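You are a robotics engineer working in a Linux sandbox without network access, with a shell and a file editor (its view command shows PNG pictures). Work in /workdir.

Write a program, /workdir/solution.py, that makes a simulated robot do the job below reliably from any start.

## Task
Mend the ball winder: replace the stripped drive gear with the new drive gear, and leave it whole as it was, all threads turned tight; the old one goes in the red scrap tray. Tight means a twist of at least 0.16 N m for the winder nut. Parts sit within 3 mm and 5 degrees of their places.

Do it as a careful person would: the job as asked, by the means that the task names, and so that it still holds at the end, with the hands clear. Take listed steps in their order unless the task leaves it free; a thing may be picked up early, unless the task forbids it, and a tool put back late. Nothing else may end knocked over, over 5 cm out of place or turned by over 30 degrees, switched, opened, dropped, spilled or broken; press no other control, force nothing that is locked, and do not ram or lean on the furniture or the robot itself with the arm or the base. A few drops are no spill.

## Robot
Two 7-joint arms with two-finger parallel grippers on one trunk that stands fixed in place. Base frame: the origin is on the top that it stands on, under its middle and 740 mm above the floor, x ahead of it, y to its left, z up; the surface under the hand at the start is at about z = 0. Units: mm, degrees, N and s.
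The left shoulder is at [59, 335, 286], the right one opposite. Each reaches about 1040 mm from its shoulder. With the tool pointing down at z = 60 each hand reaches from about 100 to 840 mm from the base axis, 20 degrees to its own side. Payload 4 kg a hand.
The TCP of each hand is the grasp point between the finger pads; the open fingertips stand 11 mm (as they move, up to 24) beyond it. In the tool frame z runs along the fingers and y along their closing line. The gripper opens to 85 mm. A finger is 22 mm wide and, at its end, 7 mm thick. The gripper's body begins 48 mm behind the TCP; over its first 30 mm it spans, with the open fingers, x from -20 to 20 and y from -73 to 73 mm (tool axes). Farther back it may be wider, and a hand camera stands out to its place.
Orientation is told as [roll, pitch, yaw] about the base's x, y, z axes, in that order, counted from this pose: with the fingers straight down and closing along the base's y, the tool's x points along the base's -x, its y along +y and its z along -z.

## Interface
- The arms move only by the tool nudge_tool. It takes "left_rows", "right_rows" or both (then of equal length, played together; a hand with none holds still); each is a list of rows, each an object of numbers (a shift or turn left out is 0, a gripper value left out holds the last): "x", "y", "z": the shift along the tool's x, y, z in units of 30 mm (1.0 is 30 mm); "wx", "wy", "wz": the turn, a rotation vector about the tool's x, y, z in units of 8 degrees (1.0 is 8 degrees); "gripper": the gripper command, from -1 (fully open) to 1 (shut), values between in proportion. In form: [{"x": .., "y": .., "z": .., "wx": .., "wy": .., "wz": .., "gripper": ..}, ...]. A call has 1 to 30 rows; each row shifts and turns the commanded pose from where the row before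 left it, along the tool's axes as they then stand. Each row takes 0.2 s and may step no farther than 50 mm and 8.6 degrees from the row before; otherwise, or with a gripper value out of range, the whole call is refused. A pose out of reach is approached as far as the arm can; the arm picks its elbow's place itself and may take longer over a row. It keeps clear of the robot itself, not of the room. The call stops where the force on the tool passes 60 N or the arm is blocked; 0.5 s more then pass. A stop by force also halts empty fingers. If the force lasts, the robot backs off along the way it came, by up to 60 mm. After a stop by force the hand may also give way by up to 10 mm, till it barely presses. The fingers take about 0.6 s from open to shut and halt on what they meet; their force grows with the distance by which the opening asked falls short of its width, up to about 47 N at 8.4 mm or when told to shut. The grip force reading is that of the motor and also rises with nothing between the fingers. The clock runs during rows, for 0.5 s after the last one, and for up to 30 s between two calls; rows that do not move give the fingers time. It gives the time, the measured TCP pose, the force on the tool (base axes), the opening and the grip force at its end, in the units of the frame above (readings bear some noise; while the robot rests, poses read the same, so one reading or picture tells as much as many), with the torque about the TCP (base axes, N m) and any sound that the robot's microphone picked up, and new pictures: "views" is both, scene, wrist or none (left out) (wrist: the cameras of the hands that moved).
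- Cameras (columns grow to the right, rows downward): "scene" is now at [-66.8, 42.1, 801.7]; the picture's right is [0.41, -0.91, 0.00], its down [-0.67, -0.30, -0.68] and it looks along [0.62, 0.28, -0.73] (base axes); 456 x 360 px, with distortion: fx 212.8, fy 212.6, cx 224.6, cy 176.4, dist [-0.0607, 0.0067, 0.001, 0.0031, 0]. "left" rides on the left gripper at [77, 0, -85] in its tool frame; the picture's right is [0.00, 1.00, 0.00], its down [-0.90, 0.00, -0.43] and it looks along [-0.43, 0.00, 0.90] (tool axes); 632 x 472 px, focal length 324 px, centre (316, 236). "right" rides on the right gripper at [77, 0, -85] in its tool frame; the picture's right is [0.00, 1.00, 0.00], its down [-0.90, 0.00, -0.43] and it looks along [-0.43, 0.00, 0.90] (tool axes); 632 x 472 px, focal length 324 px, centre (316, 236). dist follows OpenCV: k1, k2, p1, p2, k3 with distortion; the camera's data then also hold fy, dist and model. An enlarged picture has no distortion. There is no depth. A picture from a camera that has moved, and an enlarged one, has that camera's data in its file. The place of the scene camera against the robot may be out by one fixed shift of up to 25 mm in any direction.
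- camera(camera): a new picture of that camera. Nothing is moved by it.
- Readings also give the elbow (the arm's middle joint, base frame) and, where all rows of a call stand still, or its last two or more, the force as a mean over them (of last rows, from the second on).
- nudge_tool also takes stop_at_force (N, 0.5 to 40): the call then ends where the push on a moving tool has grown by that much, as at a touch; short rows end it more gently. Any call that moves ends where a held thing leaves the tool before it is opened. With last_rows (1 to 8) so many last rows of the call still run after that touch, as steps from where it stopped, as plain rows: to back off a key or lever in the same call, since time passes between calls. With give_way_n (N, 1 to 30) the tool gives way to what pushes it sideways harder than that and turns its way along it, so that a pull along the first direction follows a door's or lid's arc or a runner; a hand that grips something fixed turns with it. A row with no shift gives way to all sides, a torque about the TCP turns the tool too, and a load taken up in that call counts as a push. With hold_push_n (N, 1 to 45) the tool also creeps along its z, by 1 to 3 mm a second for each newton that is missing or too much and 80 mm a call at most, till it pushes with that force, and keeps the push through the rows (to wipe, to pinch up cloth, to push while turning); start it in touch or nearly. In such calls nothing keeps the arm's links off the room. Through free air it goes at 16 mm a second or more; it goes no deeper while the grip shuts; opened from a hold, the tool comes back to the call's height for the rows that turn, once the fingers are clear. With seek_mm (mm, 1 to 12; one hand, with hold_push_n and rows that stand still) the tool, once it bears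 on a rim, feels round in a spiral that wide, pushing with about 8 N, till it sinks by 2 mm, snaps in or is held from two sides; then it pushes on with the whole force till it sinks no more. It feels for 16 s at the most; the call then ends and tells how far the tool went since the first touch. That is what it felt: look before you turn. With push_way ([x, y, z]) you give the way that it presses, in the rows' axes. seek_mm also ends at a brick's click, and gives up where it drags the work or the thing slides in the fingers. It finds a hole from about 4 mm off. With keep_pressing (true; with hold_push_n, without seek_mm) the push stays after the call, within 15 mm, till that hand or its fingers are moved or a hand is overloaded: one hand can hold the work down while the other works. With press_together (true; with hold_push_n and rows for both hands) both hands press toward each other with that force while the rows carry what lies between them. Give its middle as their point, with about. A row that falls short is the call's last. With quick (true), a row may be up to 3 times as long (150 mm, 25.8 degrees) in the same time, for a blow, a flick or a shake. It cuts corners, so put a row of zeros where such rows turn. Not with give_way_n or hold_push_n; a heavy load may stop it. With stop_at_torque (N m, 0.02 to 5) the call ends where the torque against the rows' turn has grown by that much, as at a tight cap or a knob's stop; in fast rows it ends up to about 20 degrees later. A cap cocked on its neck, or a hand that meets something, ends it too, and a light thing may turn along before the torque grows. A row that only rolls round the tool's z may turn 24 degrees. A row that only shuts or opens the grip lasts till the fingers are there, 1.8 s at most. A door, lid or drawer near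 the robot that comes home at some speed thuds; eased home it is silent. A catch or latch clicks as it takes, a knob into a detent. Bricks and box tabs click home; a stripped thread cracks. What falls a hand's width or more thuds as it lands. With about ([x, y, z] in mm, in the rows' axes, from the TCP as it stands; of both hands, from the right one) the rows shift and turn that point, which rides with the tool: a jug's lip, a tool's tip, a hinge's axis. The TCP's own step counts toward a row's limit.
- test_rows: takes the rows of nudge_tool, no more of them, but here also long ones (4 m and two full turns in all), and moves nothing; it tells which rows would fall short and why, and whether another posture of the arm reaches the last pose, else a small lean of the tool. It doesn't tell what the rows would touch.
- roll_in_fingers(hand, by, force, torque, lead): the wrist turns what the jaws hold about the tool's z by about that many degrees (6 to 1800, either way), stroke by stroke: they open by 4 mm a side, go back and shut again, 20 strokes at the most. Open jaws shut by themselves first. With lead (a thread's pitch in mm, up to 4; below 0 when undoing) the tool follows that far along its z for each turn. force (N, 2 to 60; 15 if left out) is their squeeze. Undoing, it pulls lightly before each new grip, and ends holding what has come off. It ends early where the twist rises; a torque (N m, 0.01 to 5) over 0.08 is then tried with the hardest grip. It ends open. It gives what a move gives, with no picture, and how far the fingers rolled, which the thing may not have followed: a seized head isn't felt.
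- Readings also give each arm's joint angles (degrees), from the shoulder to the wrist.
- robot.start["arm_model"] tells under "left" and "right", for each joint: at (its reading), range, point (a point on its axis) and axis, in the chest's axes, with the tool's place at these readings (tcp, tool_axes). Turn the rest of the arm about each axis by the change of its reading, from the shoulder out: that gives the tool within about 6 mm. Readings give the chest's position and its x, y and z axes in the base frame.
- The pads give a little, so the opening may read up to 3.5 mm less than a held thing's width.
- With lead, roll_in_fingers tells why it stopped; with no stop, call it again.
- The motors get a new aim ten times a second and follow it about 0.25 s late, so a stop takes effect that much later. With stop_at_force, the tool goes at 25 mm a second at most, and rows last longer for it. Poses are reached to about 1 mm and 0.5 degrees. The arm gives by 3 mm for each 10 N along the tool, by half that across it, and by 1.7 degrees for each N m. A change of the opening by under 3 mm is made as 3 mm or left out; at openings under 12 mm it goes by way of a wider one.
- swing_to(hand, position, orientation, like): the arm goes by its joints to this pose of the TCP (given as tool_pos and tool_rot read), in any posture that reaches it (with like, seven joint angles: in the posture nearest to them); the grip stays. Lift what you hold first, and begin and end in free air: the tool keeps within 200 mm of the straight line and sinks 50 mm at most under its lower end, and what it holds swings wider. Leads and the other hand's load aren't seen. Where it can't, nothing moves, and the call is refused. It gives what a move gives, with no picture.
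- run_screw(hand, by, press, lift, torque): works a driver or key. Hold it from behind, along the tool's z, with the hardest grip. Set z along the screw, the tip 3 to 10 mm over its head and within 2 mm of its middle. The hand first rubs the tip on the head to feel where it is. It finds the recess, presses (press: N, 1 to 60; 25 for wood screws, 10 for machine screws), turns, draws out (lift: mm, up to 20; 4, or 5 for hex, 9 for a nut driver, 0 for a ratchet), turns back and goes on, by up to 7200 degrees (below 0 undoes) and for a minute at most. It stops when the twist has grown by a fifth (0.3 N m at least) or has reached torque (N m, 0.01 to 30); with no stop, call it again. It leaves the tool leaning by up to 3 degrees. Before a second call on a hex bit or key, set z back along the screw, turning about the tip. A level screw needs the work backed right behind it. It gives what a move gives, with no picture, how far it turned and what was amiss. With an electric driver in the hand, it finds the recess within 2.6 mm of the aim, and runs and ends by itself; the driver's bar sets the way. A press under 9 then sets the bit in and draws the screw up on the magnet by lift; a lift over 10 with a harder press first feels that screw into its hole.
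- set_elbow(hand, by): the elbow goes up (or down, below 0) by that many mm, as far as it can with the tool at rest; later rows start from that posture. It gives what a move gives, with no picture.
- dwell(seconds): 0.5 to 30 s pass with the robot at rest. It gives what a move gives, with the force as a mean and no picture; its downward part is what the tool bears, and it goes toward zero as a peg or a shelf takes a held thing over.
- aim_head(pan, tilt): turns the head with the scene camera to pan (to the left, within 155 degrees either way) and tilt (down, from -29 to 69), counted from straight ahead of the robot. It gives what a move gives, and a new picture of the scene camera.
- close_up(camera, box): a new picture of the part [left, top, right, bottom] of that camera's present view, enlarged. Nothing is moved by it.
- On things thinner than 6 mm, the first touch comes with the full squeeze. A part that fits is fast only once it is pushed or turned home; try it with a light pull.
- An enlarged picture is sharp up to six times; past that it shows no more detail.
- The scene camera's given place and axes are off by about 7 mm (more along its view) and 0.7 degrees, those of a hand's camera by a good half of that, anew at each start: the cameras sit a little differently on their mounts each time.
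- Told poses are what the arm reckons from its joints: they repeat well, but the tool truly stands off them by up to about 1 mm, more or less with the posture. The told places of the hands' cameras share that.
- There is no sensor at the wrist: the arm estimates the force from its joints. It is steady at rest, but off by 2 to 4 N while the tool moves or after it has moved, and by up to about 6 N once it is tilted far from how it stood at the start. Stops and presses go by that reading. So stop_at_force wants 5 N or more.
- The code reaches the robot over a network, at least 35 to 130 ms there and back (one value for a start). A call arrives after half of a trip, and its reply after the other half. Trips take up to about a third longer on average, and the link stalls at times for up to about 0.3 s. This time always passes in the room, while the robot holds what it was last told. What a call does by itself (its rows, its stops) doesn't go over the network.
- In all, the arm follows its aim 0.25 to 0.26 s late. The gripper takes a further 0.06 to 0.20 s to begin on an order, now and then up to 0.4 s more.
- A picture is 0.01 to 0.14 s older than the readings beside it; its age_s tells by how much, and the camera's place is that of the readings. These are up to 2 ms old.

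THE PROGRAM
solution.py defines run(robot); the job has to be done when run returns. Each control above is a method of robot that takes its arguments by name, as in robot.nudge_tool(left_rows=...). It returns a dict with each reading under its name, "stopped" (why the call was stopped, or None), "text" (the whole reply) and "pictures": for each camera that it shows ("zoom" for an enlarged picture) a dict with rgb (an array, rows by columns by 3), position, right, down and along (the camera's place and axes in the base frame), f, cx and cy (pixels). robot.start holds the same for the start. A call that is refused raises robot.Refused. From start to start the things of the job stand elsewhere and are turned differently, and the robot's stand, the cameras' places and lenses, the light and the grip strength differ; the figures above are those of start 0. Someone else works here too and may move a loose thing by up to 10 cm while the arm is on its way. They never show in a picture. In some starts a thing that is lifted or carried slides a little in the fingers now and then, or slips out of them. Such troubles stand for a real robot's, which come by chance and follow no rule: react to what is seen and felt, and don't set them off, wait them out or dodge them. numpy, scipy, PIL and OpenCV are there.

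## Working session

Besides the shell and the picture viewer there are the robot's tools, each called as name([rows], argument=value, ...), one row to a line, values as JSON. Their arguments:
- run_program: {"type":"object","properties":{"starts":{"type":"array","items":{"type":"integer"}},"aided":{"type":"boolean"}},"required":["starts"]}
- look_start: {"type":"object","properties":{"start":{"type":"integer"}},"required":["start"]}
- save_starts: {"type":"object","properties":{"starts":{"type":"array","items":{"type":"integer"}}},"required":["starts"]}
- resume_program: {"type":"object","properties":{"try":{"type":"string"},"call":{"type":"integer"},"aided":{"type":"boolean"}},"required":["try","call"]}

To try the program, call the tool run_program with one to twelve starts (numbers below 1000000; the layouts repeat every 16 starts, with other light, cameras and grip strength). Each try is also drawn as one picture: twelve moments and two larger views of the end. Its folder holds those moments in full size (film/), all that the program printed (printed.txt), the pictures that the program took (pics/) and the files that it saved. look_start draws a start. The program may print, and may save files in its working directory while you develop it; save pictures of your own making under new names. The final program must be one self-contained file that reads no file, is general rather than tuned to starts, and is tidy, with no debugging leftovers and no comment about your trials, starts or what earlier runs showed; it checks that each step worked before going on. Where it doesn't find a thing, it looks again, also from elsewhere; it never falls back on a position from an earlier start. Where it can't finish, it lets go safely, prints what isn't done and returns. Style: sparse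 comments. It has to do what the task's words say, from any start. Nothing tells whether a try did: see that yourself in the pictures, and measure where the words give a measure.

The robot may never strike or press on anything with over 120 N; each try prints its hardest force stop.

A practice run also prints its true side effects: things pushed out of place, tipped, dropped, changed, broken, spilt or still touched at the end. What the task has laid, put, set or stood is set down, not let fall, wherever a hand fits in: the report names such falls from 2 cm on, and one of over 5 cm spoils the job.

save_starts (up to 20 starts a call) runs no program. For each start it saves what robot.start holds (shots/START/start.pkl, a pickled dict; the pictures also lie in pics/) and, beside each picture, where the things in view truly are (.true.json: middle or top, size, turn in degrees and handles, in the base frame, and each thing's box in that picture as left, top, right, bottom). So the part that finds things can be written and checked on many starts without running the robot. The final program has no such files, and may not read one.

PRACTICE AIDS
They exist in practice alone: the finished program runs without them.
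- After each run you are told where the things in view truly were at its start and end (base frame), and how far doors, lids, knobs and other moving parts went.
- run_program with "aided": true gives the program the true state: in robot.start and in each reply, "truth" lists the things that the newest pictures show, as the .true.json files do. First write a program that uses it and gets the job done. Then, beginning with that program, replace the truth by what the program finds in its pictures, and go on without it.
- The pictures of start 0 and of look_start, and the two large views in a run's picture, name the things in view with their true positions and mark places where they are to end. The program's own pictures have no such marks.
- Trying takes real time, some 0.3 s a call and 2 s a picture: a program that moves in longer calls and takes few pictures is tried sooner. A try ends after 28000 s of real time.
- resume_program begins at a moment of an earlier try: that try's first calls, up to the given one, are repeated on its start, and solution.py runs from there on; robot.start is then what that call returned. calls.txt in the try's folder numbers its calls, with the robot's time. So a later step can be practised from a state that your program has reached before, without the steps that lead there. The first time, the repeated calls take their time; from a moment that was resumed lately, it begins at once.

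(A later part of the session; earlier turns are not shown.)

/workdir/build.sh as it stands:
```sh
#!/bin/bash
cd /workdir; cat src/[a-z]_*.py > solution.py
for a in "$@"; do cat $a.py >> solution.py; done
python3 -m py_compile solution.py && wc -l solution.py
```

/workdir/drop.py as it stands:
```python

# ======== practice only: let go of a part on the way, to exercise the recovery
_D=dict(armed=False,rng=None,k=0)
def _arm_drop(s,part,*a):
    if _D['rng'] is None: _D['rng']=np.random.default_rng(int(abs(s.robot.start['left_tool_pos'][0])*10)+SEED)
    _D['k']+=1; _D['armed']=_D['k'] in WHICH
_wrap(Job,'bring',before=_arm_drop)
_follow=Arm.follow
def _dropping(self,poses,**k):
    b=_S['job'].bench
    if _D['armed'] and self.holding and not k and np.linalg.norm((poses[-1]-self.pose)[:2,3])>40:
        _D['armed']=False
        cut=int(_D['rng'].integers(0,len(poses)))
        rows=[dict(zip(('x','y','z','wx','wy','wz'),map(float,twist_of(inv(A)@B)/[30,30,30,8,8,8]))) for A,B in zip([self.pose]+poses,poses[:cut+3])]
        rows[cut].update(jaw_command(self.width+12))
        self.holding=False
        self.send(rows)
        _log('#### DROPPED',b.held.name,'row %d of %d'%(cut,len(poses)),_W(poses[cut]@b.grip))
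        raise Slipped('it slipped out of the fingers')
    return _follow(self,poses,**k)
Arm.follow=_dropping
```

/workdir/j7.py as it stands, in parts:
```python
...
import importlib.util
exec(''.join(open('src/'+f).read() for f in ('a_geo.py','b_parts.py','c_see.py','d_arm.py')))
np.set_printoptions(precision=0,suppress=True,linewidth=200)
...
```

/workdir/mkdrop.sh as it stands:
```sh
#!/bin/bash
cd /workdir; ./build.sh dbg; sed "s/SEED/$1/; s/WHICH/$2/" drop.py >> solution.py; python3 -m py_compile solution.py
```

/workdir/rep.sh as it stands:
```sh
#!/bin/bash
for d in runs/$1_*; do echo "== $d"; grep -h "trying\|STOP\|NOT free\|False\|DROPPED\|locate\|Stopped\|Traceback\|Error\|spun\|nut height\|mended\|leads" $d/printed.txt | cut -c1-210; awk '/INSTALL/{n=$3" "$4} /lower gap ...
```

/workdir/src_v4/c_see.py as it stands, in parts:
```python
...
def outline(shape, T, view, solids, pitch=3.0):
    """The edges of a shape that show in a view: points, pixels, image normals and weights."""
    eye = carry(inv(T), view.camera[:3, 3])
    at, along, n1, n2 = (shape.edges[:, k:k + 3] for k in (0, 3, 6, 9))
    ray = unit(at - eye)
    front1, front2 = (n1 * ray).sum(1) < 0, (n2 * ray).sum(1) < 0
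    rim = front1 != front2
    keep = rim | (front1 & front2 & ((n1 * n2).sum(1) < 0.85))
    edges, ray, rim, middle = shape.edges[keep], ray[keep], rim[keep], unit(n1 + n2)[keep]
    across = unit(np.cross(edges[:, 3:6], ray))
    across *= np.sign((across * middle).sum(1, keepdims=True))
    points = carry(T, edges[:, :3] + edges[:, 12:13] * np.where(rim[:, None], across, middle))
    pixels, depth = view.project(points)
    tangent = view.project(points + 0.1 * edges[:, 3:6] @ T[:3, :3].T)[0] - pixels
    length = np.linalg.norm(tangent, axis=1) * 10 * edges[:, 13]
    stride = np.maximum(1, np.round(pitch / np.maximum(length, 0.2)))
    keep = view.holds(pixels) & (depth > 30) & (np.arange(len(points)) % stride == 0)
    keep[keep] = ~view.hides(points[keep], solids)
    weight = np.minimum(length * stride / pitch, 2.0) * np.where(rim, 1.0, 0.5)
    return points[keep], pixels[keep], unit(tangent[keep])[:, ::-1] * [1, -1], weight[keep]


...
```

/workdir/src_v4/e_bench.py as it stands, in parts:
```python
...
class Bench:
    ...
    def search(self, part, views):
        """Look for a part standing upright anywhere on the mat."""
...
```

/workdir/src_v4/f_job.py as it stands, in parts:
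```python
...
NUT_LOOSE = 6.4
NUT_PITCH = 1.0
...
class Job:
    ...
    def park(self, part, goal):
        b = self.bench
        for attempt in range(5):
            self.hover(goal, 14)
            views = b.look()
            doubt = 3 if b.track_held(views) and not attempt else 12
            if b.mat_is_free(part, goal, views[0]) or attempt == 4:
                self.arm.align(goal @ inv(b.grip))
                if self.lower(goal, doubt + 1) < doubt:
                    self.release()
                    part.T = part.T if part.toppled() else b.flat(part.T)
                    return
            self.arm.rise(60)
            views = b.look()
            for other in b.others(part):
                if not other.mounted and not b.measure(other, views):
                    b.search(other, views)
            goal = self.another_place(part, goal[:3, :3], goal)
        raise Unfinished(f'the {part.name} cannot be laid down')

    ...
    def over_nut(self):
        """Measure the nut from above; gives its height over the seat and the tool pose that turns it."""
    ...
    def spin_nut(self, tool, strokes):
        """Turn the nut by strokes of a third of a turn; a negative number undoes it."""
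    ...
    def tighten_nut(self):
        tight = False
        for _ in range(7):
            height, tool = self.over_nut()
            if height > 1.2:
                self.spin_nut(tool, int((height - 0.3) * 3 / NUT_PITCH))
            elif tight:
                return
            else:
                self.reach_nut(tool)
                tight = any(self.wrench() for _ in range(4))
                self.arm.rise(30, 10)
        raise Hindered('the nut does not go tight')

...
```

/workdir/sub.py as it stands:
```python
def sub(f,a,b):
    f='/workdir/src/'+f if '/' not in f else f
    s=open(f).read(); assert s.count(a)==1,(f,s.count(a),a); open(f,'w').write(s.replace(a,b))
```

run_program(starts=[28,29,30,31,17,18])

```text
start 28: the program ran to its end; ended at 572 s after 310 calls; force stops 0; side effects: none; picture: runs/033_start28/film.png
truly, at the start (base frame, mm): new drive gear middle [909.0, 626.0, 34.0], turned 72.0 degrees; winder bridge middle [693.0, 453.0, 57.0], turned -135.0 degrees; winder crank middle [656.0, 415.0, 88.0], turned -135.0 degrees; winder bobbin middle [742.0, 502.0, 103.0], turned -135.0 degrees; winder nut middle [672.0, 431.0, 86.0], turned -135.0 degrees; stripped drive gear middle [672.0, 431.0, 54.0], turned -135.0 degrees; red scrap tray top [488.0, 247.0, 15.0], turned 45.0 degrees; winder board middle [651.0, 495.0, 11.0], turned -135.0 degrees
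truly, at the end (base frame, mm): new drive gear middle [672.0, 431.0, 54.0], turned 45.0 degrees; winder bridge middle [694.0, 453.0, 57.0], turned -135.0 degrees; winder crank middle [657.0, 415.0, 88.0], turned -135.0 degrees; winder bobbin middle [743.0, 502.0, 103.0], turned -135.0 degrees; winder nut middle [672.0, 431.0, 86.0], turned 178.0 degrees; stripped drive gear middle [487.0, 247.0, 38.0], turned -135.0 degrees; red scrap tray top [488.0, 248.0, 15.0], turned 45.0 degrees; winder board middle [651.0, 495.0, 11.0], turned -135.0 degrees; ball winder base middle [693.0, 452.0, 70.0], turned -135.0 degrees; scrap tray middle [488.0, 248.0, 22.0], turned -135.0 degrees
                                                                                                                                                                                                                                                                                                                                                                                                                                                                                                                                                                                                                                                                                                                                                                                                                                                                                                                                                                                                                                                                                                                                                                                                                                                                                                                                                                                                                                                                                                                                                                                                                                                                                                                                                                             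                                                                                                                                                                                                                                                                                                                                                                                                                                                                                                                                                                                                                                                                                                                                                                                                                     .

start 29: the program ran to its end; ended at 600 s after 324 calls; force stops 0; side effects: none; picture: runs/033_start29/film.png
truly, at the start (base frame, mm): new drive gear middle [914.0, 628.0, 34.0], turned 105.0 degrees; winder bridge middle [693.0, 453.0, 57.0], turned -135.0 degrees; winder crank middle [656.0, 415.0, 88.0], turned -135.0 degrees; winder bobbin middle [742.0, 502.0, 103.0], turned -135.0 degrees; winder nut middle [672.0, 431.0, 86.0], turned -135.0 degrees; stripped drive gear middle [672.0, 431.0, 54.0], turned -135.0 degrees; red scrap tray top [488.0, 247.0, 15.0], turned 45.0 degrees; winder board middle [651.0, 495.0, 11.0], turned -135.0 degrees; scrap tray middle [488.0, 247.0, 22.0], turned -135.0 degrees; ball winder base middle [693.0, 453.0, 70.0], turned -135.0 degrees
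truly, at the end (base frame, mm): new drive gear middle [672.0, 431.0, 54.0], turned 135.0 degrees; winder bridge middle [694.0, 452.0, 57.0], turned -135.0 degrees; winder crank middle [656.0, 415.0, 88.0], turned -134.0 degrees; winder bobbin middle [743.0, 502.0, 103.0], turned -135.0 degrees; winder nut middle [672.0, 431.0, 86.0], turned -62.0 degrees; stripped drive gear middle [488.0, 247.0, 38.0], turned -135.0 degrees; red scrap tray top [488.0, 247.0, 15.0], turned 45.0 degrees; winder board middle [651.0, 495.0, 11.0], turned -135.0 degrees; ball winder base middle [693.0, 452.0, 70.0], turned -135.0 degrees; scrap tray middle [488.0, 247.0, 22.0], turned -135.0 degrees
                                                                                                                                                                                                                                                                                                                                                                                                                                                                                                                                                                                                                                                                                                                                                                                                                                                                                                                                                                                                                                                                                                                                                                                                                                                                                                                                                                                                                                                                                                                                                                                                                                                                                                                                                                            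                                                                                                                                                                                                                                                                                                                                                                                                                                                                                                                                                                                                                                                                                                                                                                                                                      .

start 30: the program ran to its end; ended at 559 s after 324 calls; force stops 0; side effects: none; picture: runs/033_start30/film.png
truly, at the start (base frame, mm): new drive gear middle [824.0, 698.0, 34.0], turned 78.0 degrees; winder bridge middle [693.0, 453.0, 57.0], turned -135.0 degrees; winder crank middle [656.0, 415.0, 88.0], turned -135.0 degrees; winder bobbin middle [742.0, 502.0, 103.0], turned -135.0 degrees; winder nut middle [672.0, 431.0, 86.0], turned -135.0 degrees; stripped drive gear middle [672.0, 431.0, 54.0], turned -135.0 degrees; red scrap tray top [488.0, 247.0, 15.0], turned 45.0 degrees; scrap tray middle [488.0, 247.0, 22.0], turned -135.0 degrees; winder board middle [651.0, 495.0, 11.0], turned -135.0 degrees
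truly, at the end (base frame, mm): new drive gear middle [672.0, 431.0, 54.0], turned 45.0 degrees; winder bridge middle [694.0, 452.0, 57.0], turned -135.0 degrees; winder crank middle [656.0, 415.0, 88.0], turned -135.0 degrees; winder bobbin middle [742.0, 502.0, 103.0], turned -134.0 degrees; winder nut middle [672.0, 431.0, 86.0], turned -166.0 degrees; stripped drive gear middle [489.0, 248.0, 38.0], turned -135.0 degrees; red scrap tray top [488.0, 248.0, 15.0], turned 45.0 degrees; winder board middle [651.0, 495.0, 11.0], turned -135.0 degrees; ball winder base middle [693.0, 452.0, 70.0], turned -135.0 degrees; scrap tray middle [488.0, 248.0, 22.0], turned -135.0 degrees
                                                                                                                                                                                                                                                                                                                                                                                                                                                                                                                                                                                                                                                                                                                                                                                                                                                                                                                                                                                                                                                                                                                                                                                                                                                                                                                                                                                                                                                                                                                                                                                                                                                                                                                                                                            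                                                                                                                                                                                                                                                                                                                                                                                                                                                                                                                                                                                                                                                                                                                                                                                                                      .

start 31: the program ran to its end; ended at 582 s after 317 calls; force stops 0; side effects: none; picture: runs/033_start31/film.png
truly, at the start (base frame, mm): new drive gear middle [914.0, 639.0, 34.0], turned -141.0 degrees; winder bridge middle [693.0, 453.0, 57.0], turned -135.0 degrees; winder crank middle [656.0, 415.0, 88.0], turned -135.0 degrees; winder bobbin middle [742.0, 502.0, 103.0], turned -135.0 degrees; winder nut middle [672.0, 431.0, 86.0], turned -135.0 degrees; stripped drive gear middle [672.0, 431.0, 54.0], turned -135.0 degrees; red scrap tray top [488.0, 247.0, 15.0], turned 45.0 degrees; winder board middle [651.0, 495.0, 11.0], turned -135.0 degrees; ball winder base middle [693.0, 453.0, 70.0], turned -135.0 degrees; scrap tray middle [488.0, 247.0, 22.0], turned -135.0 degrees
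truly, at the end (base frame, mm): new drive gear middle [671.0, 431.0, 54.0], turned -136.0 degrees; winder bridge middle [693.0, 453.0, 57.0], turned -135.0 degrees; winder crank middle [655.0, 415.0, 88.0], turned -136.0 degrees; winder bobbin middle [743.0, 502.0, 103.0], turned -135.0 degrees; winder nut middle [671.0, 431.0, 86.0], turned -37.0 degrees; stripped drive gear middle [489.0, 247.0, 38.0], turned -135.0 degrees; red scrap tray top [488.0, 247.0, 15.0], turned 45.0 degrees; winder board middle [651.0, 495.0, 11.0], turned -135.0 degrees; ball winder base middle [693.0, 452.0, 70.0], turned -135.0 degrees; scrap tray middle [488.0, 247.0, 22.0], turned -135.0 degrees
                                                                                                                                                                                                                                                                                                                                                                                                                                                                                                                                                                                                                                                                                                                                                                                                                                                                                                                                                                                                                                                                                                                                                                                                                                                                                                                                                                                                                                                                                                                                                                                                                                                                                                                                                                           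                                                                                                                                                                                                                                                                                                                                                                                                                                                                                                                                                                                                                                                                                                                                                                                                                       .

start 17: the program ran to its end; ended at 645 s after 375 calls; force stops 0; side effects: none; picture: runs/033_start17/film.png
truly, at the start (base frame, mm): new drive gear middle [844.0, 699.0, 34.0], turned 71.0 degrees; winder bridge middle [693.0, 453.0, 57.0], turned -135.0 degrees; winder crank middle [656.0, 415.0, 88.0], turned -135.0 degrees; winder bobbin middle [742.0, 502.0, 103.0], turned -135.0 degrees; winder nut middle [672.0, 431.0, 86.0], turned -135.0 degrees; stripped drive gear middle [672.0, 431.0, 54.0], turned -135.0 degrees; red scrap tray top [488.0, 247.0, 15.0], turned 45.0 degrees; scrap tray middle [488.0, 247.0, 22.0], turned -135.0 degrees; winder board middle [651.0, 495.0, 11.0], turned -135.0 degrees; ball winder base middle [693.0, 453.0, 70.0], turned -135.0 degrees
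truly, at the end (base frame, mm): new drive gear middle [672.0, 431.0, 54.0], turned 45.0 degrees; winder bridge middle [694.0, 453.0, 57.0], turned -135.0 degrees; winder crank middle [656.0, 415.0, 88.0], turned -135.0 degrees; winder bobbin middle [743.0, 502.0, 103.0], turned -135.0 degrees; winder nut middle [672.0, 431.0, 86.0], turned -63.0 degrees; stripped drive gear middle [489.0, 248.0, 38.0], turned -135.0 degrees; red scrap tray top [488.0, 248.0, 15.0], turned 45.0 degrees; winder board middle [651.0, 495.0, 11.0], turned -135.0 degrees; ball winder base middle [693.0, 452.0, 70.0], turned -135.0 degrees; scrap tray middle [488.0, 248.0, 22.0], turned -135.0 degrees
                                                                                                                                                                                                                                                                                                                                                                                                                                                                                                                                                                                                                                                                                                                                                                                                                                                                                                                                                                                                                                                                                                                                                                                                                                                                                                                                                                                                                                                                                                                                                                                                                                                                                                                                                                             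                                                                                                                                                                                                                                                                                                                                                                                                                                                                                                                                                                                                                                                                                                                                                                                                                     .

start 18: the program ran to its end; ended at 560 s after 314 calls; force stops 0; side effects: none; picture: runs/033_start18/film.png
truly, at the start (base frame, mm): new drive gear middle [810.0, 699.0, 34.0], turned -29.0 degrees; winder bridge middle [693.0, 453.0, 57.0], turned -135.0 degrees; winder crank middle [656.0, 415.0, 88.0], turned -135.0 degrees; winder bobbin middle [742.0, 502.0, 103.0], turned -135.0 degrees; winder nut middle [672.0, 431.0, 86.0], turned -135.0 degrees; stripped drive gear middle [672.0, 431.0, 54.0], turned -135.0 degrees; red scrap tray top [488.0, 247.0, 15.0], turned 45.0 degrees; winder board middle [651.0, 495.0, 11.0], turned -135.0 degrees; ball winder base middle [693.0, 453.0, 70.0], turned -135.0 degrees; scrap tray middle [488.0, 247.0, 22.0], turned -135.0 degrees
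truly, at the end (base frame, mm): new drive gear middle [672.0, 431.0, 54.0], turned -45.0 degrees; winder bridge middle [692.0, 452.0, 57.0], turned -135.0 degrees; winder crank middle [656.0, 415.0, 88.0], turned -135.0 degrees; winder bobbin middle [742.0, 502.0, 103.0], turned -135.0 degrees; winder nut middle [671.0, 431.0, 86.0], turned 175.0 degrees; stripped drive gear middle [489.0, 248.0, 38.0], turned -135.0 degrees; red scrap tray top [488.0, 247.0, 15.0], turned 45.0 degrees; winder board middle [650.0, 495.0, 11.0], turned -135.0 degrees; ball winder base middle [693.0, 452.0, 70.0], turned -135.0 degrees; scrap tray middle [488.0, 247.0, 22.0], turned -135.0 degrees
                                                                                                                                                                                                                                                                                                                                                                                                                                                                                                                                                                                                                                                                                                                                                                                                                                                                                                                                                                                                                                                                                                                                                                                                                                                                                                                                                                                                                                                                                                                                                                                                                                                                                                                                                                            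                                                                                                                                                                                                                                                                                                                                                                                                                                                                                                                                                                                                                                                                                                                                                                                                                      .
```

```bash
cd /workdir; ./rep.sh 033; grep -h "wrench" runs/033_*/printed.txt | cut -c1-60
```

```text
== runs/033_start17
  65.1    nut height 0.20
 176.1    spun dz 6.6
 177.9    nut height 5.75
 294.7    STOP stopped in row 7 (left hand): the force on the tool changed by as much as was asked; the c  F [-0.1, -2.1, -1.1] g 24.0  []
 404.3    nut height 7.27
 506.2    spun dz -6.7
 508.0    nut height 1.30
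 528.7    spun dz -0.9
 530.5    nut height 1.21
 546.2    spun dz -0.8
 548.0    nut height 1.23
 564.3    spun dz -0.8
 566.1    nut height 1.15
 581.9    STOP the twist at the wrist rose to the torque asked for  F [0.6, 1.1, -1.1] g 41.2 2.0 []
 584.9    nut height 1.23
 600.8    spun dz -0.9
 602.7    nut height 1.15
The winder is mended.
   miss new drive  295.4    lower gap 46.0 F [1.3, -1.4, -1.7] lateral [0.6  0.66]
   miss bridge   332.8    lower gap 3.6 F [-3.0, -2.2, 4.7] lateral [ 0.18 -0.47]
   miss nut   391.1    lower gap 3.8 F [-0.8, -1.4, 5.0] lateral [0.18 0.09]
== runs/033_start18
  66.2    nut height 0.29
 173.6    spun dz 7.9
 175.4    nut height 6.21
 389.8    nut height 6.60
 482.1    spun dz -6.2
 483.9    nut height 0.91
 502.8    STOP the twist at the wrist rose to the torque asked for  F [-0.8, 3.6, -1.7] g 42.3 60.0 []
 502.8    wrench False 'time: 502.8\nleft_tool_pos: [671.2, 431.8, 107.8]\nleft_tool_rot: [-0.2, -0.2, -140.0]\nleft_ft_force: [-0.8, 3.6, -1.7]\nleft_mean force: [-0.85, 3.54, -1.68]\nleft_ft_torque: [-0.54, -
 514.3    STOP the twist at the wrist rose to the torque asked for  F [-1.3, 4.1, -0.2] g 41.1 1.0 []
 517.3    nut height 0.73
The winder is mended.
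   miss bridge   320.2    lower gap 4.2 F [0.5, 2.1, 4.7] lateral [ 1.16 -0.41]
== runs/033_start28
  68.1    nut height 0.26
 175.6    spun dz 7.6
 177.5    nut height 5.74
 394.9    nut height 6.37
 491.0    spun dz -6.9
 492.9    nut height 0.43
 511.0    STOP the twist at the wrist rose to the torque asked for  F [-0.4, -0.3, 0.2] g 41.3 21.0 []
 511.0    wrench False 'time: 511.0\nleft_tool_pos: [671.4, 430.8, 105.8]\nleft_tool_rot: [0.2, 0.1, -170.4]\nleft_ft_force: [-0.4, -0.3, 0.2]\nleft_mean force: [-0.37, -0.18, 0.23]\nleft_ft_torque: [-0.02, 0.0
 522.4    STOP the twist at the wrist rose to the torque asked for  F [-0.7, -0.7, 1.4] g 41.3 0.0 []
 526.9    nut height 0.31
The winder is mended.
== runs/033_start29
  65.2    nut height -0.04
 179.0    spun dz 7.7
 181.0    nut height 5.49
 216.0    spun dz 2.0
 217.8    nut height 5.63
 426.8    nut height 6.57
 522.5    spun dz -6.1
 524.3    nut height 0.72
 540.8    STOP the twist at the wrist rose to the torque asked for  F [1.5, -1.0, 2.4] g 41.2 21.0 []
 540.8    wrench False 'time: 540.8\nleft_tool_pos: [672.7, 429.9, 104.9]\nleft_tool_rot: [-0.2, 0.1, -167.3]\nleft_ft_force: [1.5, -1.0, 2.4]\nleft_mean force: [1.5, -1.01, 2.42]\nleft_ft_torque: [0.26, 0.3, 0
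 552.2    STOP the twist at the wrist rose to the torque asked for  F [0.2, 1.0, 0.0] g 41.2 1.0 []
 556.6    nut height 0.63
The winder is mended.
== runs/033_start30
  66.0    nut height 0.23
 173.4    spun dz 7.4
 175.2    nut height 6.09
 389.8    nut height 6.64
 487.4    spun dz -6.7
 489.2    nut height 0.76
 505.9    STOP the twist at the wrist rose to the torque asked for  F [-0.5, 0.6, -0.1] g 42.5 2.0 []
 509.6    nut height 0.74
The winder is mended.
   miss crank   351.7    lower gap 3.9 F [-1.6, 0.3, 6.8] lateral [ 1.49 -0.15]
   miss bobbin   533.2    lower gap 2.8 F [-0.7, -0.8, 3.7] lateral [ 0.65 -0.26]
== runs/033_start31
  68.0    nut height 0.20
 181.6    spun dz 8.9
 183.6    nut height 5.97
 406.1    nut height 6.18
 493.4    spun dz -5.8
 495.4    nut height 0.62
 516.3    STOP the twist at the wrist rose to the torque asked for  F [0.1, 2.5, -0.6] g 41.2 147.0 []
 516.3    wrench False 'time: 516.3\nleft_tool_pos: [670.1, 432.3, 106.6]\nleft_tool_rot: [0.0, -0.1, 126.0]\nleft_ft_force: [0.1, 2.5, -0.6]\nleft_mean force: [0.1, 2.63, -0.59]\nleft_ft_torque: [-0.51, -0.06,
 527.7    STOP the twist at the wrist rose to the torque asked for  F [-0.3, 4.0, -1.3] g 41.2 1.0 []
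 534.7    nut height 0.22
The winder is mended.
   miss crank   366.3    lower gap 2.8 F [-2.6, 3.3, 4.3] lateral [ 0.1 -0.5]
 581.9    wrench True 'time: 581.9\nleft_tool_pos: [673.3, 4
 502.8    wrench False 'time: 502.8\nleft_tool_pos: [671.2, 
 514.3    wrench True 'time: 514.3\nleft_tool_pos: [671.5, 4
 511.0    wrench False 'time: 511.0\nleft_tool_pos: [671.4, 
 522.4    wrench True 'time: 522.4\nleft_tool_pos: [671.4, 4
 540.8    wrench False 'time: 540.8\nleft_tool_pos: [672.7, 
 552.2    wrench True 'time: 552.2\nleft_tool_pos: [672.8, 4
 505.9    wrench True 'time: 505.9\nleft_tool_pos: [671.3, 4
 516.3    wrench False 'time: 516.3\nleft_tool_pos: [670.1, 
 527.7    wrench True 'time: 527.7\nleft_tool_pos: [670.5, 4
```

View /workdir/runs/033_start17/film.png

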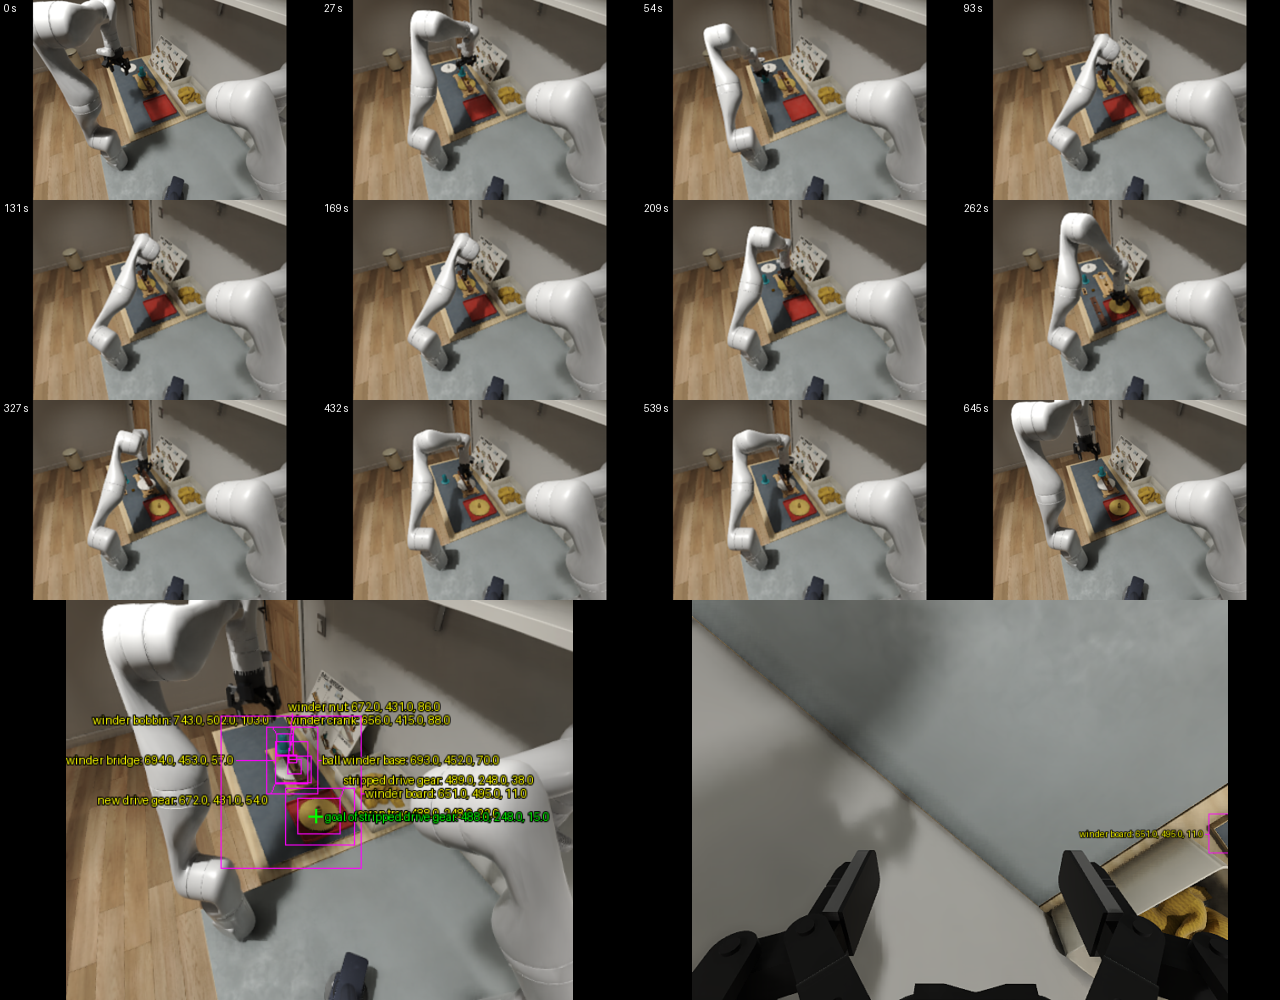

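```bash
cd /workdir && python3 - <<'EOF'
exec(open('sub.py').read())
sub('c_see.py',"at, along, n1, n2 = (shape.edges[:, k:k + 3] for k in (0, 3, 6, 9))","at, n1, n2 = (shape.edges[:, k:k + 3] for k in (0, 6, 9))")
sub('f_job.py','''        for attempt in range(5):
            height, tool = self.over_nut()
            if attempt and height > NUT_LOOSE - 0.8:
                return
            self.spin_nut(tool, -int(np.ceil((NUT_LOOSE - np.clip(height, 0, NUT_LOOSE)) * 3 / NUT_PITCH + 2.5)))
''','''        """Unscrew until the nut stands at the top of its stud, or near it and rising no more."""
        before = None
        for _ in range(5):
            height, tool = self.over_nut()
            if before is not None and height > NUT_LOOSE - (2.2 if height < before + 0.4 else 0.8):
                return
            left = NUT_LOOSE if height < NUT_LOOSE / 2 else max(NUT_LOOSE - height, 0.5)
            self.spin_nut(tool, -int(np.ceil(left * 3 / NUT_PITCH + 2.5)))
            before = height
''')
sub('f_job.py','''            if height > 1.2:
                self.spin_nut(tool, int((height - 0.3) * 3 / NUT_PITCH))
''','''            if height > NUT_LOOSE / 2:
                self.spin_nut(tool, int((min(height, NUT_LOOSE) - 1) * 3 / NUT_PITCH))
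                tight = False
''')
EOF
grep -n "wrench\|torque" runs/033_start17/printed.txt | cut -c1-700; grep -h -A3 "SPIN" runs/033_start17/printed.txt | cut -c1-150 | head -30; tail -n 30 runs/033_start17/calls.txt | head -5; grep -n "roll_in" runs/033_start*/calls.txt
```

```text
283: 581.9    STOP the twist at the wrist rose to the torque asked for  F [0.6, 1.1, -1.1] g 41.2 2.0 []
284: 581.9    wrench True 'time: 581.9\nleft_tool_pos: [673.3, 432.3, 106.7]\nleft_tool_rot: [-0.1, -0.3, -139.6]\nleft_ft_force: [0.6, 1.1, -1.1]\nleft_mean force: [0.61, 1.17, -1.19]\nleft_ft_torque: [0.03, 0.19, 0.16]\nleft_grip_width: 41.2\nleft_grip_force: 0.1\nleft_joint angles: [-4.0, 52.9, 12.9, 60.9, -11.2, 67.6, -24.2]\nleft_elbow: [394.8, 359.1, 539.0]\nright_tool_pos: [363.8, -257.8, 244.5]\nright_tool_rot: [0.1, 0.0, 0.0]\nright_ft_force: [1.'
331: 645.0    rested [-12.6, 18.6, 2.7, 70.4, -1.0, 91.0, 2.0] time: 645.0 | left_tool_pos: [495.3, 439.2, 380.7] | left_tool_rot: [0.2, 0.0, -166.9] | left_ft_force: [0.5, -0.2, -0.8] | left_ft_torque: [0.11, -0.01, -0.1
  65.1 SPIN -22
  68.6       moved True to z 101.0 err [ 0.01 -0.56 -0.07] 0.26 F [2.4, -0.8, -1.2]
  69.6       moved True to z 95.0 err [-0.39  0.94 -0.37] 0.42 F [1.2, -0.1, -0.7]
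 176.1    spun dz 6.6
--
 404.3 SPIN 20
 407.4       moved True to z 107.5 err [-0.58 -0.3  -0.92] 0.14 F [-1.0, 0.4, -0.5]
 408.4       moved True to z 101.5 err [-0.28  0.3   0.78] 0.14 F [0.7, 0.1, -0.8]
 506.2    spun dz -6.7
--
 508.0 SPIN 3
 511.5       moved True to z 101.7 err [-1.24 -0.19 -0.71] 0.21 F [0.6, -2.6, 0.5]
 512.4       moved True to z 95.7 err [ 0.86 -0.29  0.19] 0.21 F [-0.7, -4.1, -0.9]
 528.7    spun dz -0.9
--
 530.5 SPIN 2
 533.5       moved True to z 101.5 err [-0.06 -0.1   0.07] 0.20 F [0.6, -1.2, -0.3]
 534.5       moved True to z 95.5 err [-0.26  0.3   0.37] 0.36 F [0.2, -0.8, -0.7]
 546.2    spun dz -0.8
--
 548.0 SPIN 2
 551.0       moved True to z 101.5 err [-0.4  -0.02 -0.03] 0.29 F [0.9, -0.2, 1.2]
 552.0       moved True to z 95.5 err [ 0.5  -0.22  0.17] 0.35 F [1.5, -0.3, -0.4]
 564.3    spun dz -0.8
--
 584.9 SPIN 2
 588.1       moved True to z 101.6 err [-0.82  0.21 -0.68] 0.42 F [0.9, -0.5, -0.4]
 589.1       moved True to z 95.6 err [ 0.38 -0.29  0.72] 0.15 F [1.1, 0.0, -0.7]
 600.8    spun dz -0.9
346 611.1 s nudge_tool
347 612.2 s dwell
348 612.3 s camera
349 612.4 s close_up
350 614.8 s nudge_tool
runs/033_start17/calls.txt:323:323 581.9 s roll_in_fingers
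runs/033_start18/calls.txt:272:272 502.8 s roll_in_fingers
runs/033_start18/calls.txt:273:273 514.3 s roll_in_fingers
runs/033_start28/calls.txt:268:268 511.0 s roll_in_fingers
runs/033_start28/calls.txt:269:269 522.4 s roll_in_fingers
runs/033_start29/calls.txt:282:282 540.8 s roll_in_fingers
runs/033_start29/calls.txt:283:283 552.2 s roll_in_fingers
runs/033_start30/calls.txt:276:276 505.9 s roll_in_fingers
runs/033_start31/calls.txt:275:275 516.3 s roll_in_fingers
runs/033_start31/calls.txt:276:276 527.7 s roll_in_fingers
```

```bash
cd /workdir && cat > /tmp/t.py <<'EOF'
import glob,re,collections,numpy as np
np.set_printoptions(precision=2,suppress=True,linewidth=200)
C=collections.defaultdict(list); H=collections.defaultdict(list); S=collections.defaultdict(list); X=collections.defaultdict(list)
for run in sorted(glob.glob('/workdir/runs/02[13]_*')+glob.glob('/workdir/runs/033_*')):
    inst=None; n=collections.Counter()
    for l in open(run+'/printed.txt'):
        m=re.search(r'conv (.*?) (True|False) score (\S+) seen (\S+) paint (\S+) share (\S+)',l)
        if m and m[2]=='True': C[m[1]].append([float(x) for x in m.groups()[2:]])
        if m and m[2]=='False': print(run[-11:],l.strip()[:130])
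        m=re.search(r'held (.*?) (True|False) (\S+)',l)
        if m: H[m[1]].append(float(m[3]))
        m=re.search(r'INSTALL (.*?) $',l)
        if m: inst=m[1]
        if inst and 'held' in l: n[inst]+=1
        m=re.search(r'measure (.*?) True \[(.*?)\]',l)
        if m and m[1]==inst: S[inst].append([float(x) for x in m[2].split()]); inst=None
        m=re.search(r'find_winder True (\S+)',l)
        if m: X['find'].append(float(m[1]))
        m=re.search(r' winder (\S+) (\d+)',l)
        if m: X['winder'].append(float(m[1]))
        m=re.search(r'calibrate (\d)',l)
        if m: last=int(m[1])
    X['cal'].append(last); X['tries'].append(max(n.values()))
for k,v in C.items(): print('conv',k,np.min(v,0),np.median(v,0))
for k,v in H.items(): print('held',k,np.sort(v)[:5],np.median(v))
for k,v in S.items(): v=np.array(v); print('seated',k,v[:,:5].min(0),v[:,:5].max(0))
for k,v in X.items(): print(k,np.sort(v)[:6],np.sort(v)[-6:])
EOF
python3 /tmp/t.py
```

```text
/021_start0 315.7    conv bridge False score 0.11 seen 338 paint 0.02 share 0.84 [-239.47  149.87   -0.09   -0.      0.     -1.15]Traceback (most recent call last):
  File "/tmp/t.py", line 23, in <module>
    X['cal'].append(last); X['tries'].append(max(n.values()))
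                                             ~~~^^^^^^^^^^^^
ValueError: max() iterable argument is empty
```

```bash
cd /workdir && sed -i 's/max(n.values())/max(n.values(),default=0)/' /tmp/t.py && python3 /tmp/t.py
```

```text
/021_start0 315.7    conv bridge False score 0.11 seen 338 paint 0.02 share 0.84 [-239.47  149.87   -0.09   -0.      0.     -1.15]
021_start10 509.8    conv bobbin False score 0.01 seen 1084 paint 0.01 share 1.00 [101.05 149.28  -0.     0.     0.   -21.39]
conv crank [  0.58 391.     0.62   0.92] [  0.81 549.     0.81   1.  ]
conv bobbin [  0.53 307.     0.87   1.  ] [   0.74 1082.      0.91    1.  ]
conv scrap tray [  0.65 315.     0.58   0.32] [  0.77 373.5    0.77   0.64]
conv new drive gear [  0.62 253.     0.34   0.66] [  0.73 880.     0.72   0.74]
conv nut [  0.59 371.     0.54   1.  ] [  0.73 379.     0.67   1.  ]
conv bridge [  0.45 331.     0.79   0.72] [  0.78 374.     0.93   0.84]
conv stripped drive gear [  0.62 371.     0.69   0.87] [  0.73 575.5    0.82   0.89]
conv pinion [  0.68 357.     0.     0.  ] [  0.76 369.5    0.     0.  ]
held bobbin [0.67 0.67 0.68 0.68 0.69] 0.74
held nut [0.51 0.55 0.56 0.56 0.56] 0.65
held crank [0.63 0.63 0.64 0.64 0.64] 0.685
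held bridge [0.55 0.62 0.66 0.67 0.68] 0.73
held stripped drive gear [0.73 0.76 0.76 0.76 0.77] 0.77
held new drive gear [0.57 0.59 0.67 0.67 0.68] 0.72
seated new drive gear [-30.43  -0.29  19.26  -0.04  -0.12] [-29.43   0.09  20.23   0.11  -0.05]
seated bridge [-0.67 -0.59 39.52 -0.2   0.02] [ 0.3   0.1  40.05 -0.    0.17]
seated crank [-30.75  -1.03  53.52  -0.07  -2.24] [-29.39  -0.31  54.34   0.03  -1.71]
seated nut [-30.65  -0.38  72.73  -0.18   0.08] [-29.99   0.19  73.5   -0.03   0.3 ]
seated bobbin [69.56 -0.87 53.69 -0.13 -0.17] [70.56  0.41 54.51  0.08  0.  ]
find [0.57 0.58 0.59 0.61 0.64 0.65] [0.65 0.66 0.67 0.68 0.7  0.7 ]
winder [0.38 0.5  0.5  0.51 0.51 0.51] [0.89 0.89 0.89 0.9  0.9  0.91]
cal [4 4 4 4 4 4] [4 4 4 4 4 4]
tries [0 0 0 0 0 0] [1 1 2 2 2 2]
```

```bash
cd /workdir && ./mkdrop.sh 7 "range(20)"
```

```text
1847 solution.py
```

run_program(starts=[3,8,14], aided=true)

```text
start 3: the program ran to its end; ended at 1210 s after 652 calls; force stops 0; side effects: none; picture: runs/034_start3/film.png
truly, at the start (base frame, mm): new drive gear middle [918.0, 651.0, 34.0], turned 142.0 degrees; winder bridge middle [693.0, 453.0, 57.0], turned -135.0 degrees; winder crank middle [656.0, 415.0, 88.0], turned -135.0 degrees; winder bobbin middle [742.0, 502.0, 103.0], turned -135.0 degrees; winder nut middle [672.0, 431.0, 86.0], turned -135.0 degrees; stripped drive gear middle [672.0, 431.0, 54.0], turned -135.0 degrees; red scrap tray top [488.0, 247.0, 15.0], turned 45.0 degrees
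truly, at the end (base frame, mm): new drive gear middle [672.0, 431.0, 54.0], turned 136.0 degrees; winder bridge middle [693.0, 453.0, 57.0], turned -135.0 degrees; winder crank middle [655.0, 415.0, 88.0], turned -135.0 degrees; winder bobbin middle [742.0, 502.0, 103.0], turned -135.0 degrees; winder nut middle [671.0, 432.0, 86.0], turned 90.0 degrees; stripped drive gear middle [488.0, 248.0, 38.0], turned -126.0 degrees; red scrap tray top [488.0, 247.0, 15.0], turned 45.0 degrees; winder board middle [651.0, 495.0, 11.0], turned -135.0 degrees; ball winder base middle [693.0, 453.0, 70.0], turned -135.0 degrees; scrap tray middle [488.0, 247.0, 22.0], turned -135.0 degrees
                                                                                                                                                                                                                                                                                                                                                                                                                                                                                                                                                                                                                                                                                                                                                                                                                                                                                                                                                                                                                                                                                                                                                                                                                                                                                                                                                                                                                                                                                                                                                                                                                                                                                                                                                                             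                                                                                                                                                                                                                                                                                                                                                                                                                                                                                                                                                                                                                                                                                                                                                                                                                     .

start 8: the program ran to its end; ended at 1238 s after 693 calls; force stops 0; side effects: none; picture: runs/034_start8/film.png
truly, at the start (base frame, mm): new drive gear middle [824.0, 706.0, 34.0], turned -66.0 degrees; winder bridge middle [693.0, 453.0, 57.0], turned -135.0 degrees; winder crank middle [656.0, 415.0, 88.0], turned -135.0 degrees; winder bobbin middle [742.0, 502.0, 103.0], turned -135.0 degrees; winder nut middle [672.0, 431.0, 86.0], turned -135.0 degrees; stripped drive gear middle [672.0, 431.0, 54.0], turned -135.0 degrees; red scrap tray top [488.0, 247.0, 15.0], turned 45.0 degrees; winder board middle [651.0, 495.0, 11.0], turned -135.0 degrees; scrap tray middle [488.0, 247.0, 22.0], turned -135.0 degrees; ball winder base middle [693.0, 453.0, 70.0], turned -135.0 degrees
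truly, at the end (base frame, mm): new drive gear middle [672.0, 431.0, 54.0], turned -46.0 degrees; winder bridge middle [693.0, 451.0, 57.0], turned -135.0 degrees; winder crank middle [656.0, 415.0, 88.0], turned -136.0 degrees; winder bobbin middle [743.0, 501.0, 103.0], turned 135.0 degrees; winder nut middle [672.0, 431.0, 86.0], turned 27.0 degrees; stripped drive gear middle [489.0, 248.0, 38.0], turned -171.0 degrees; red scrap tray top [488.0, 247.0, 15.0], turned 45.0 degrees; winder board middle [651.0, 495.0, 11.0], turned -135.0 degrees; ball winder base middle [693.0, 452.0, 70.0], turned -135.0 degrees; scrap tray middle [488.0, 247.0, 22.0], turned -135.0 degrees
                                                                                                                                                                                                                                                                                                                                                                                                                                                                                                                                                                                                                                                                                                                                                                                                                                                                                                                                                                                                                                                                                                                                                                                                                                                                                                                                                                                                                                                                                                                                                                                                                                                                                                                                                                              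                                                                                                                                                                                                                                                                                                                                                                                                                                                                                                                                                                                                                                                                                                                                                                                                                    .

start 14: the program ran to its end; ended at 907 s after 515 calls; force stops 0; side effects: none; picture: runs/034_start14/film.png
truly, at the start (base frame, mm): new drive gear middle [824.0, 698.0, 34.0], turned 78.0 degrees; winder bridge middle [693.0, 453.0, 57.0], turned -135.0 degrees; winder crank middle [656.0, 415.0, 88.0], turned -135.0 degrees; winder bobbin middle [742.0, 502.0, 103.0], turned -135.0 degrees; winder nut middle [672.0, 431.0, 86.0], turned -135.0 degrees; stripped drive gear middle [672.0, 431.0, 54.0], turned -135.0 degrees; red scrap tray top [488.0, 247.0, 15.0], turned 45.0 degrees; scrap tray middle [488.0, 247.0, 22.0], turned -135.0 degrees; winder board middle [651.0, 495.0, 11.0], turned -135.0 degrees; ball winder base middle [693.0, 453.0, 70.0], turned -135.0 degrees
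truly, at the end (base frame, mm): new drive gear middle [672.0, 431.0, 54.0], turned 135.0 degrees; winder bridge middle [693.0, 452.0, 57.0], turned -135.0 degrees; winder crank middle [656.0, 415.0, 88.0], turned -135.0 degrees; winder bobbin middle [658.0, 629.0, 49.0], turned -135.0 degrees; winder nut middle [582.0, 511.0, 19.0], turned -95.0 degrees; stripped drive gear middle [489.0, 247.0, 38.0], turned 177.0 degrees; red scrap tray top [488.0, 247.0, 15.0], turned 45.0 degrees; winder board middle [651.0, 495.0, 11.0], turned -135.0 degrees; ball winder base middle [693.0, 452.0, 70.0], turned -135.0 degrees; scrap tray middle [488.0, 247.0, 22.0], turned -135.0 degrees
                                                                                                                                                                                                                                                                                                                                                                                                                                                                                                                                                                                                                                                                                                                                                                                                                                                                                                                                                                                                                                                                                                                                                                                                                                                                                                                                                                                                                                                                                                                                                                                                                                                                                                                                                                              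                                                                                                                                                                                                                                                                                                                                                                                                                                                                                                                                                                                                                                                                                                                                                                                                                    .
```

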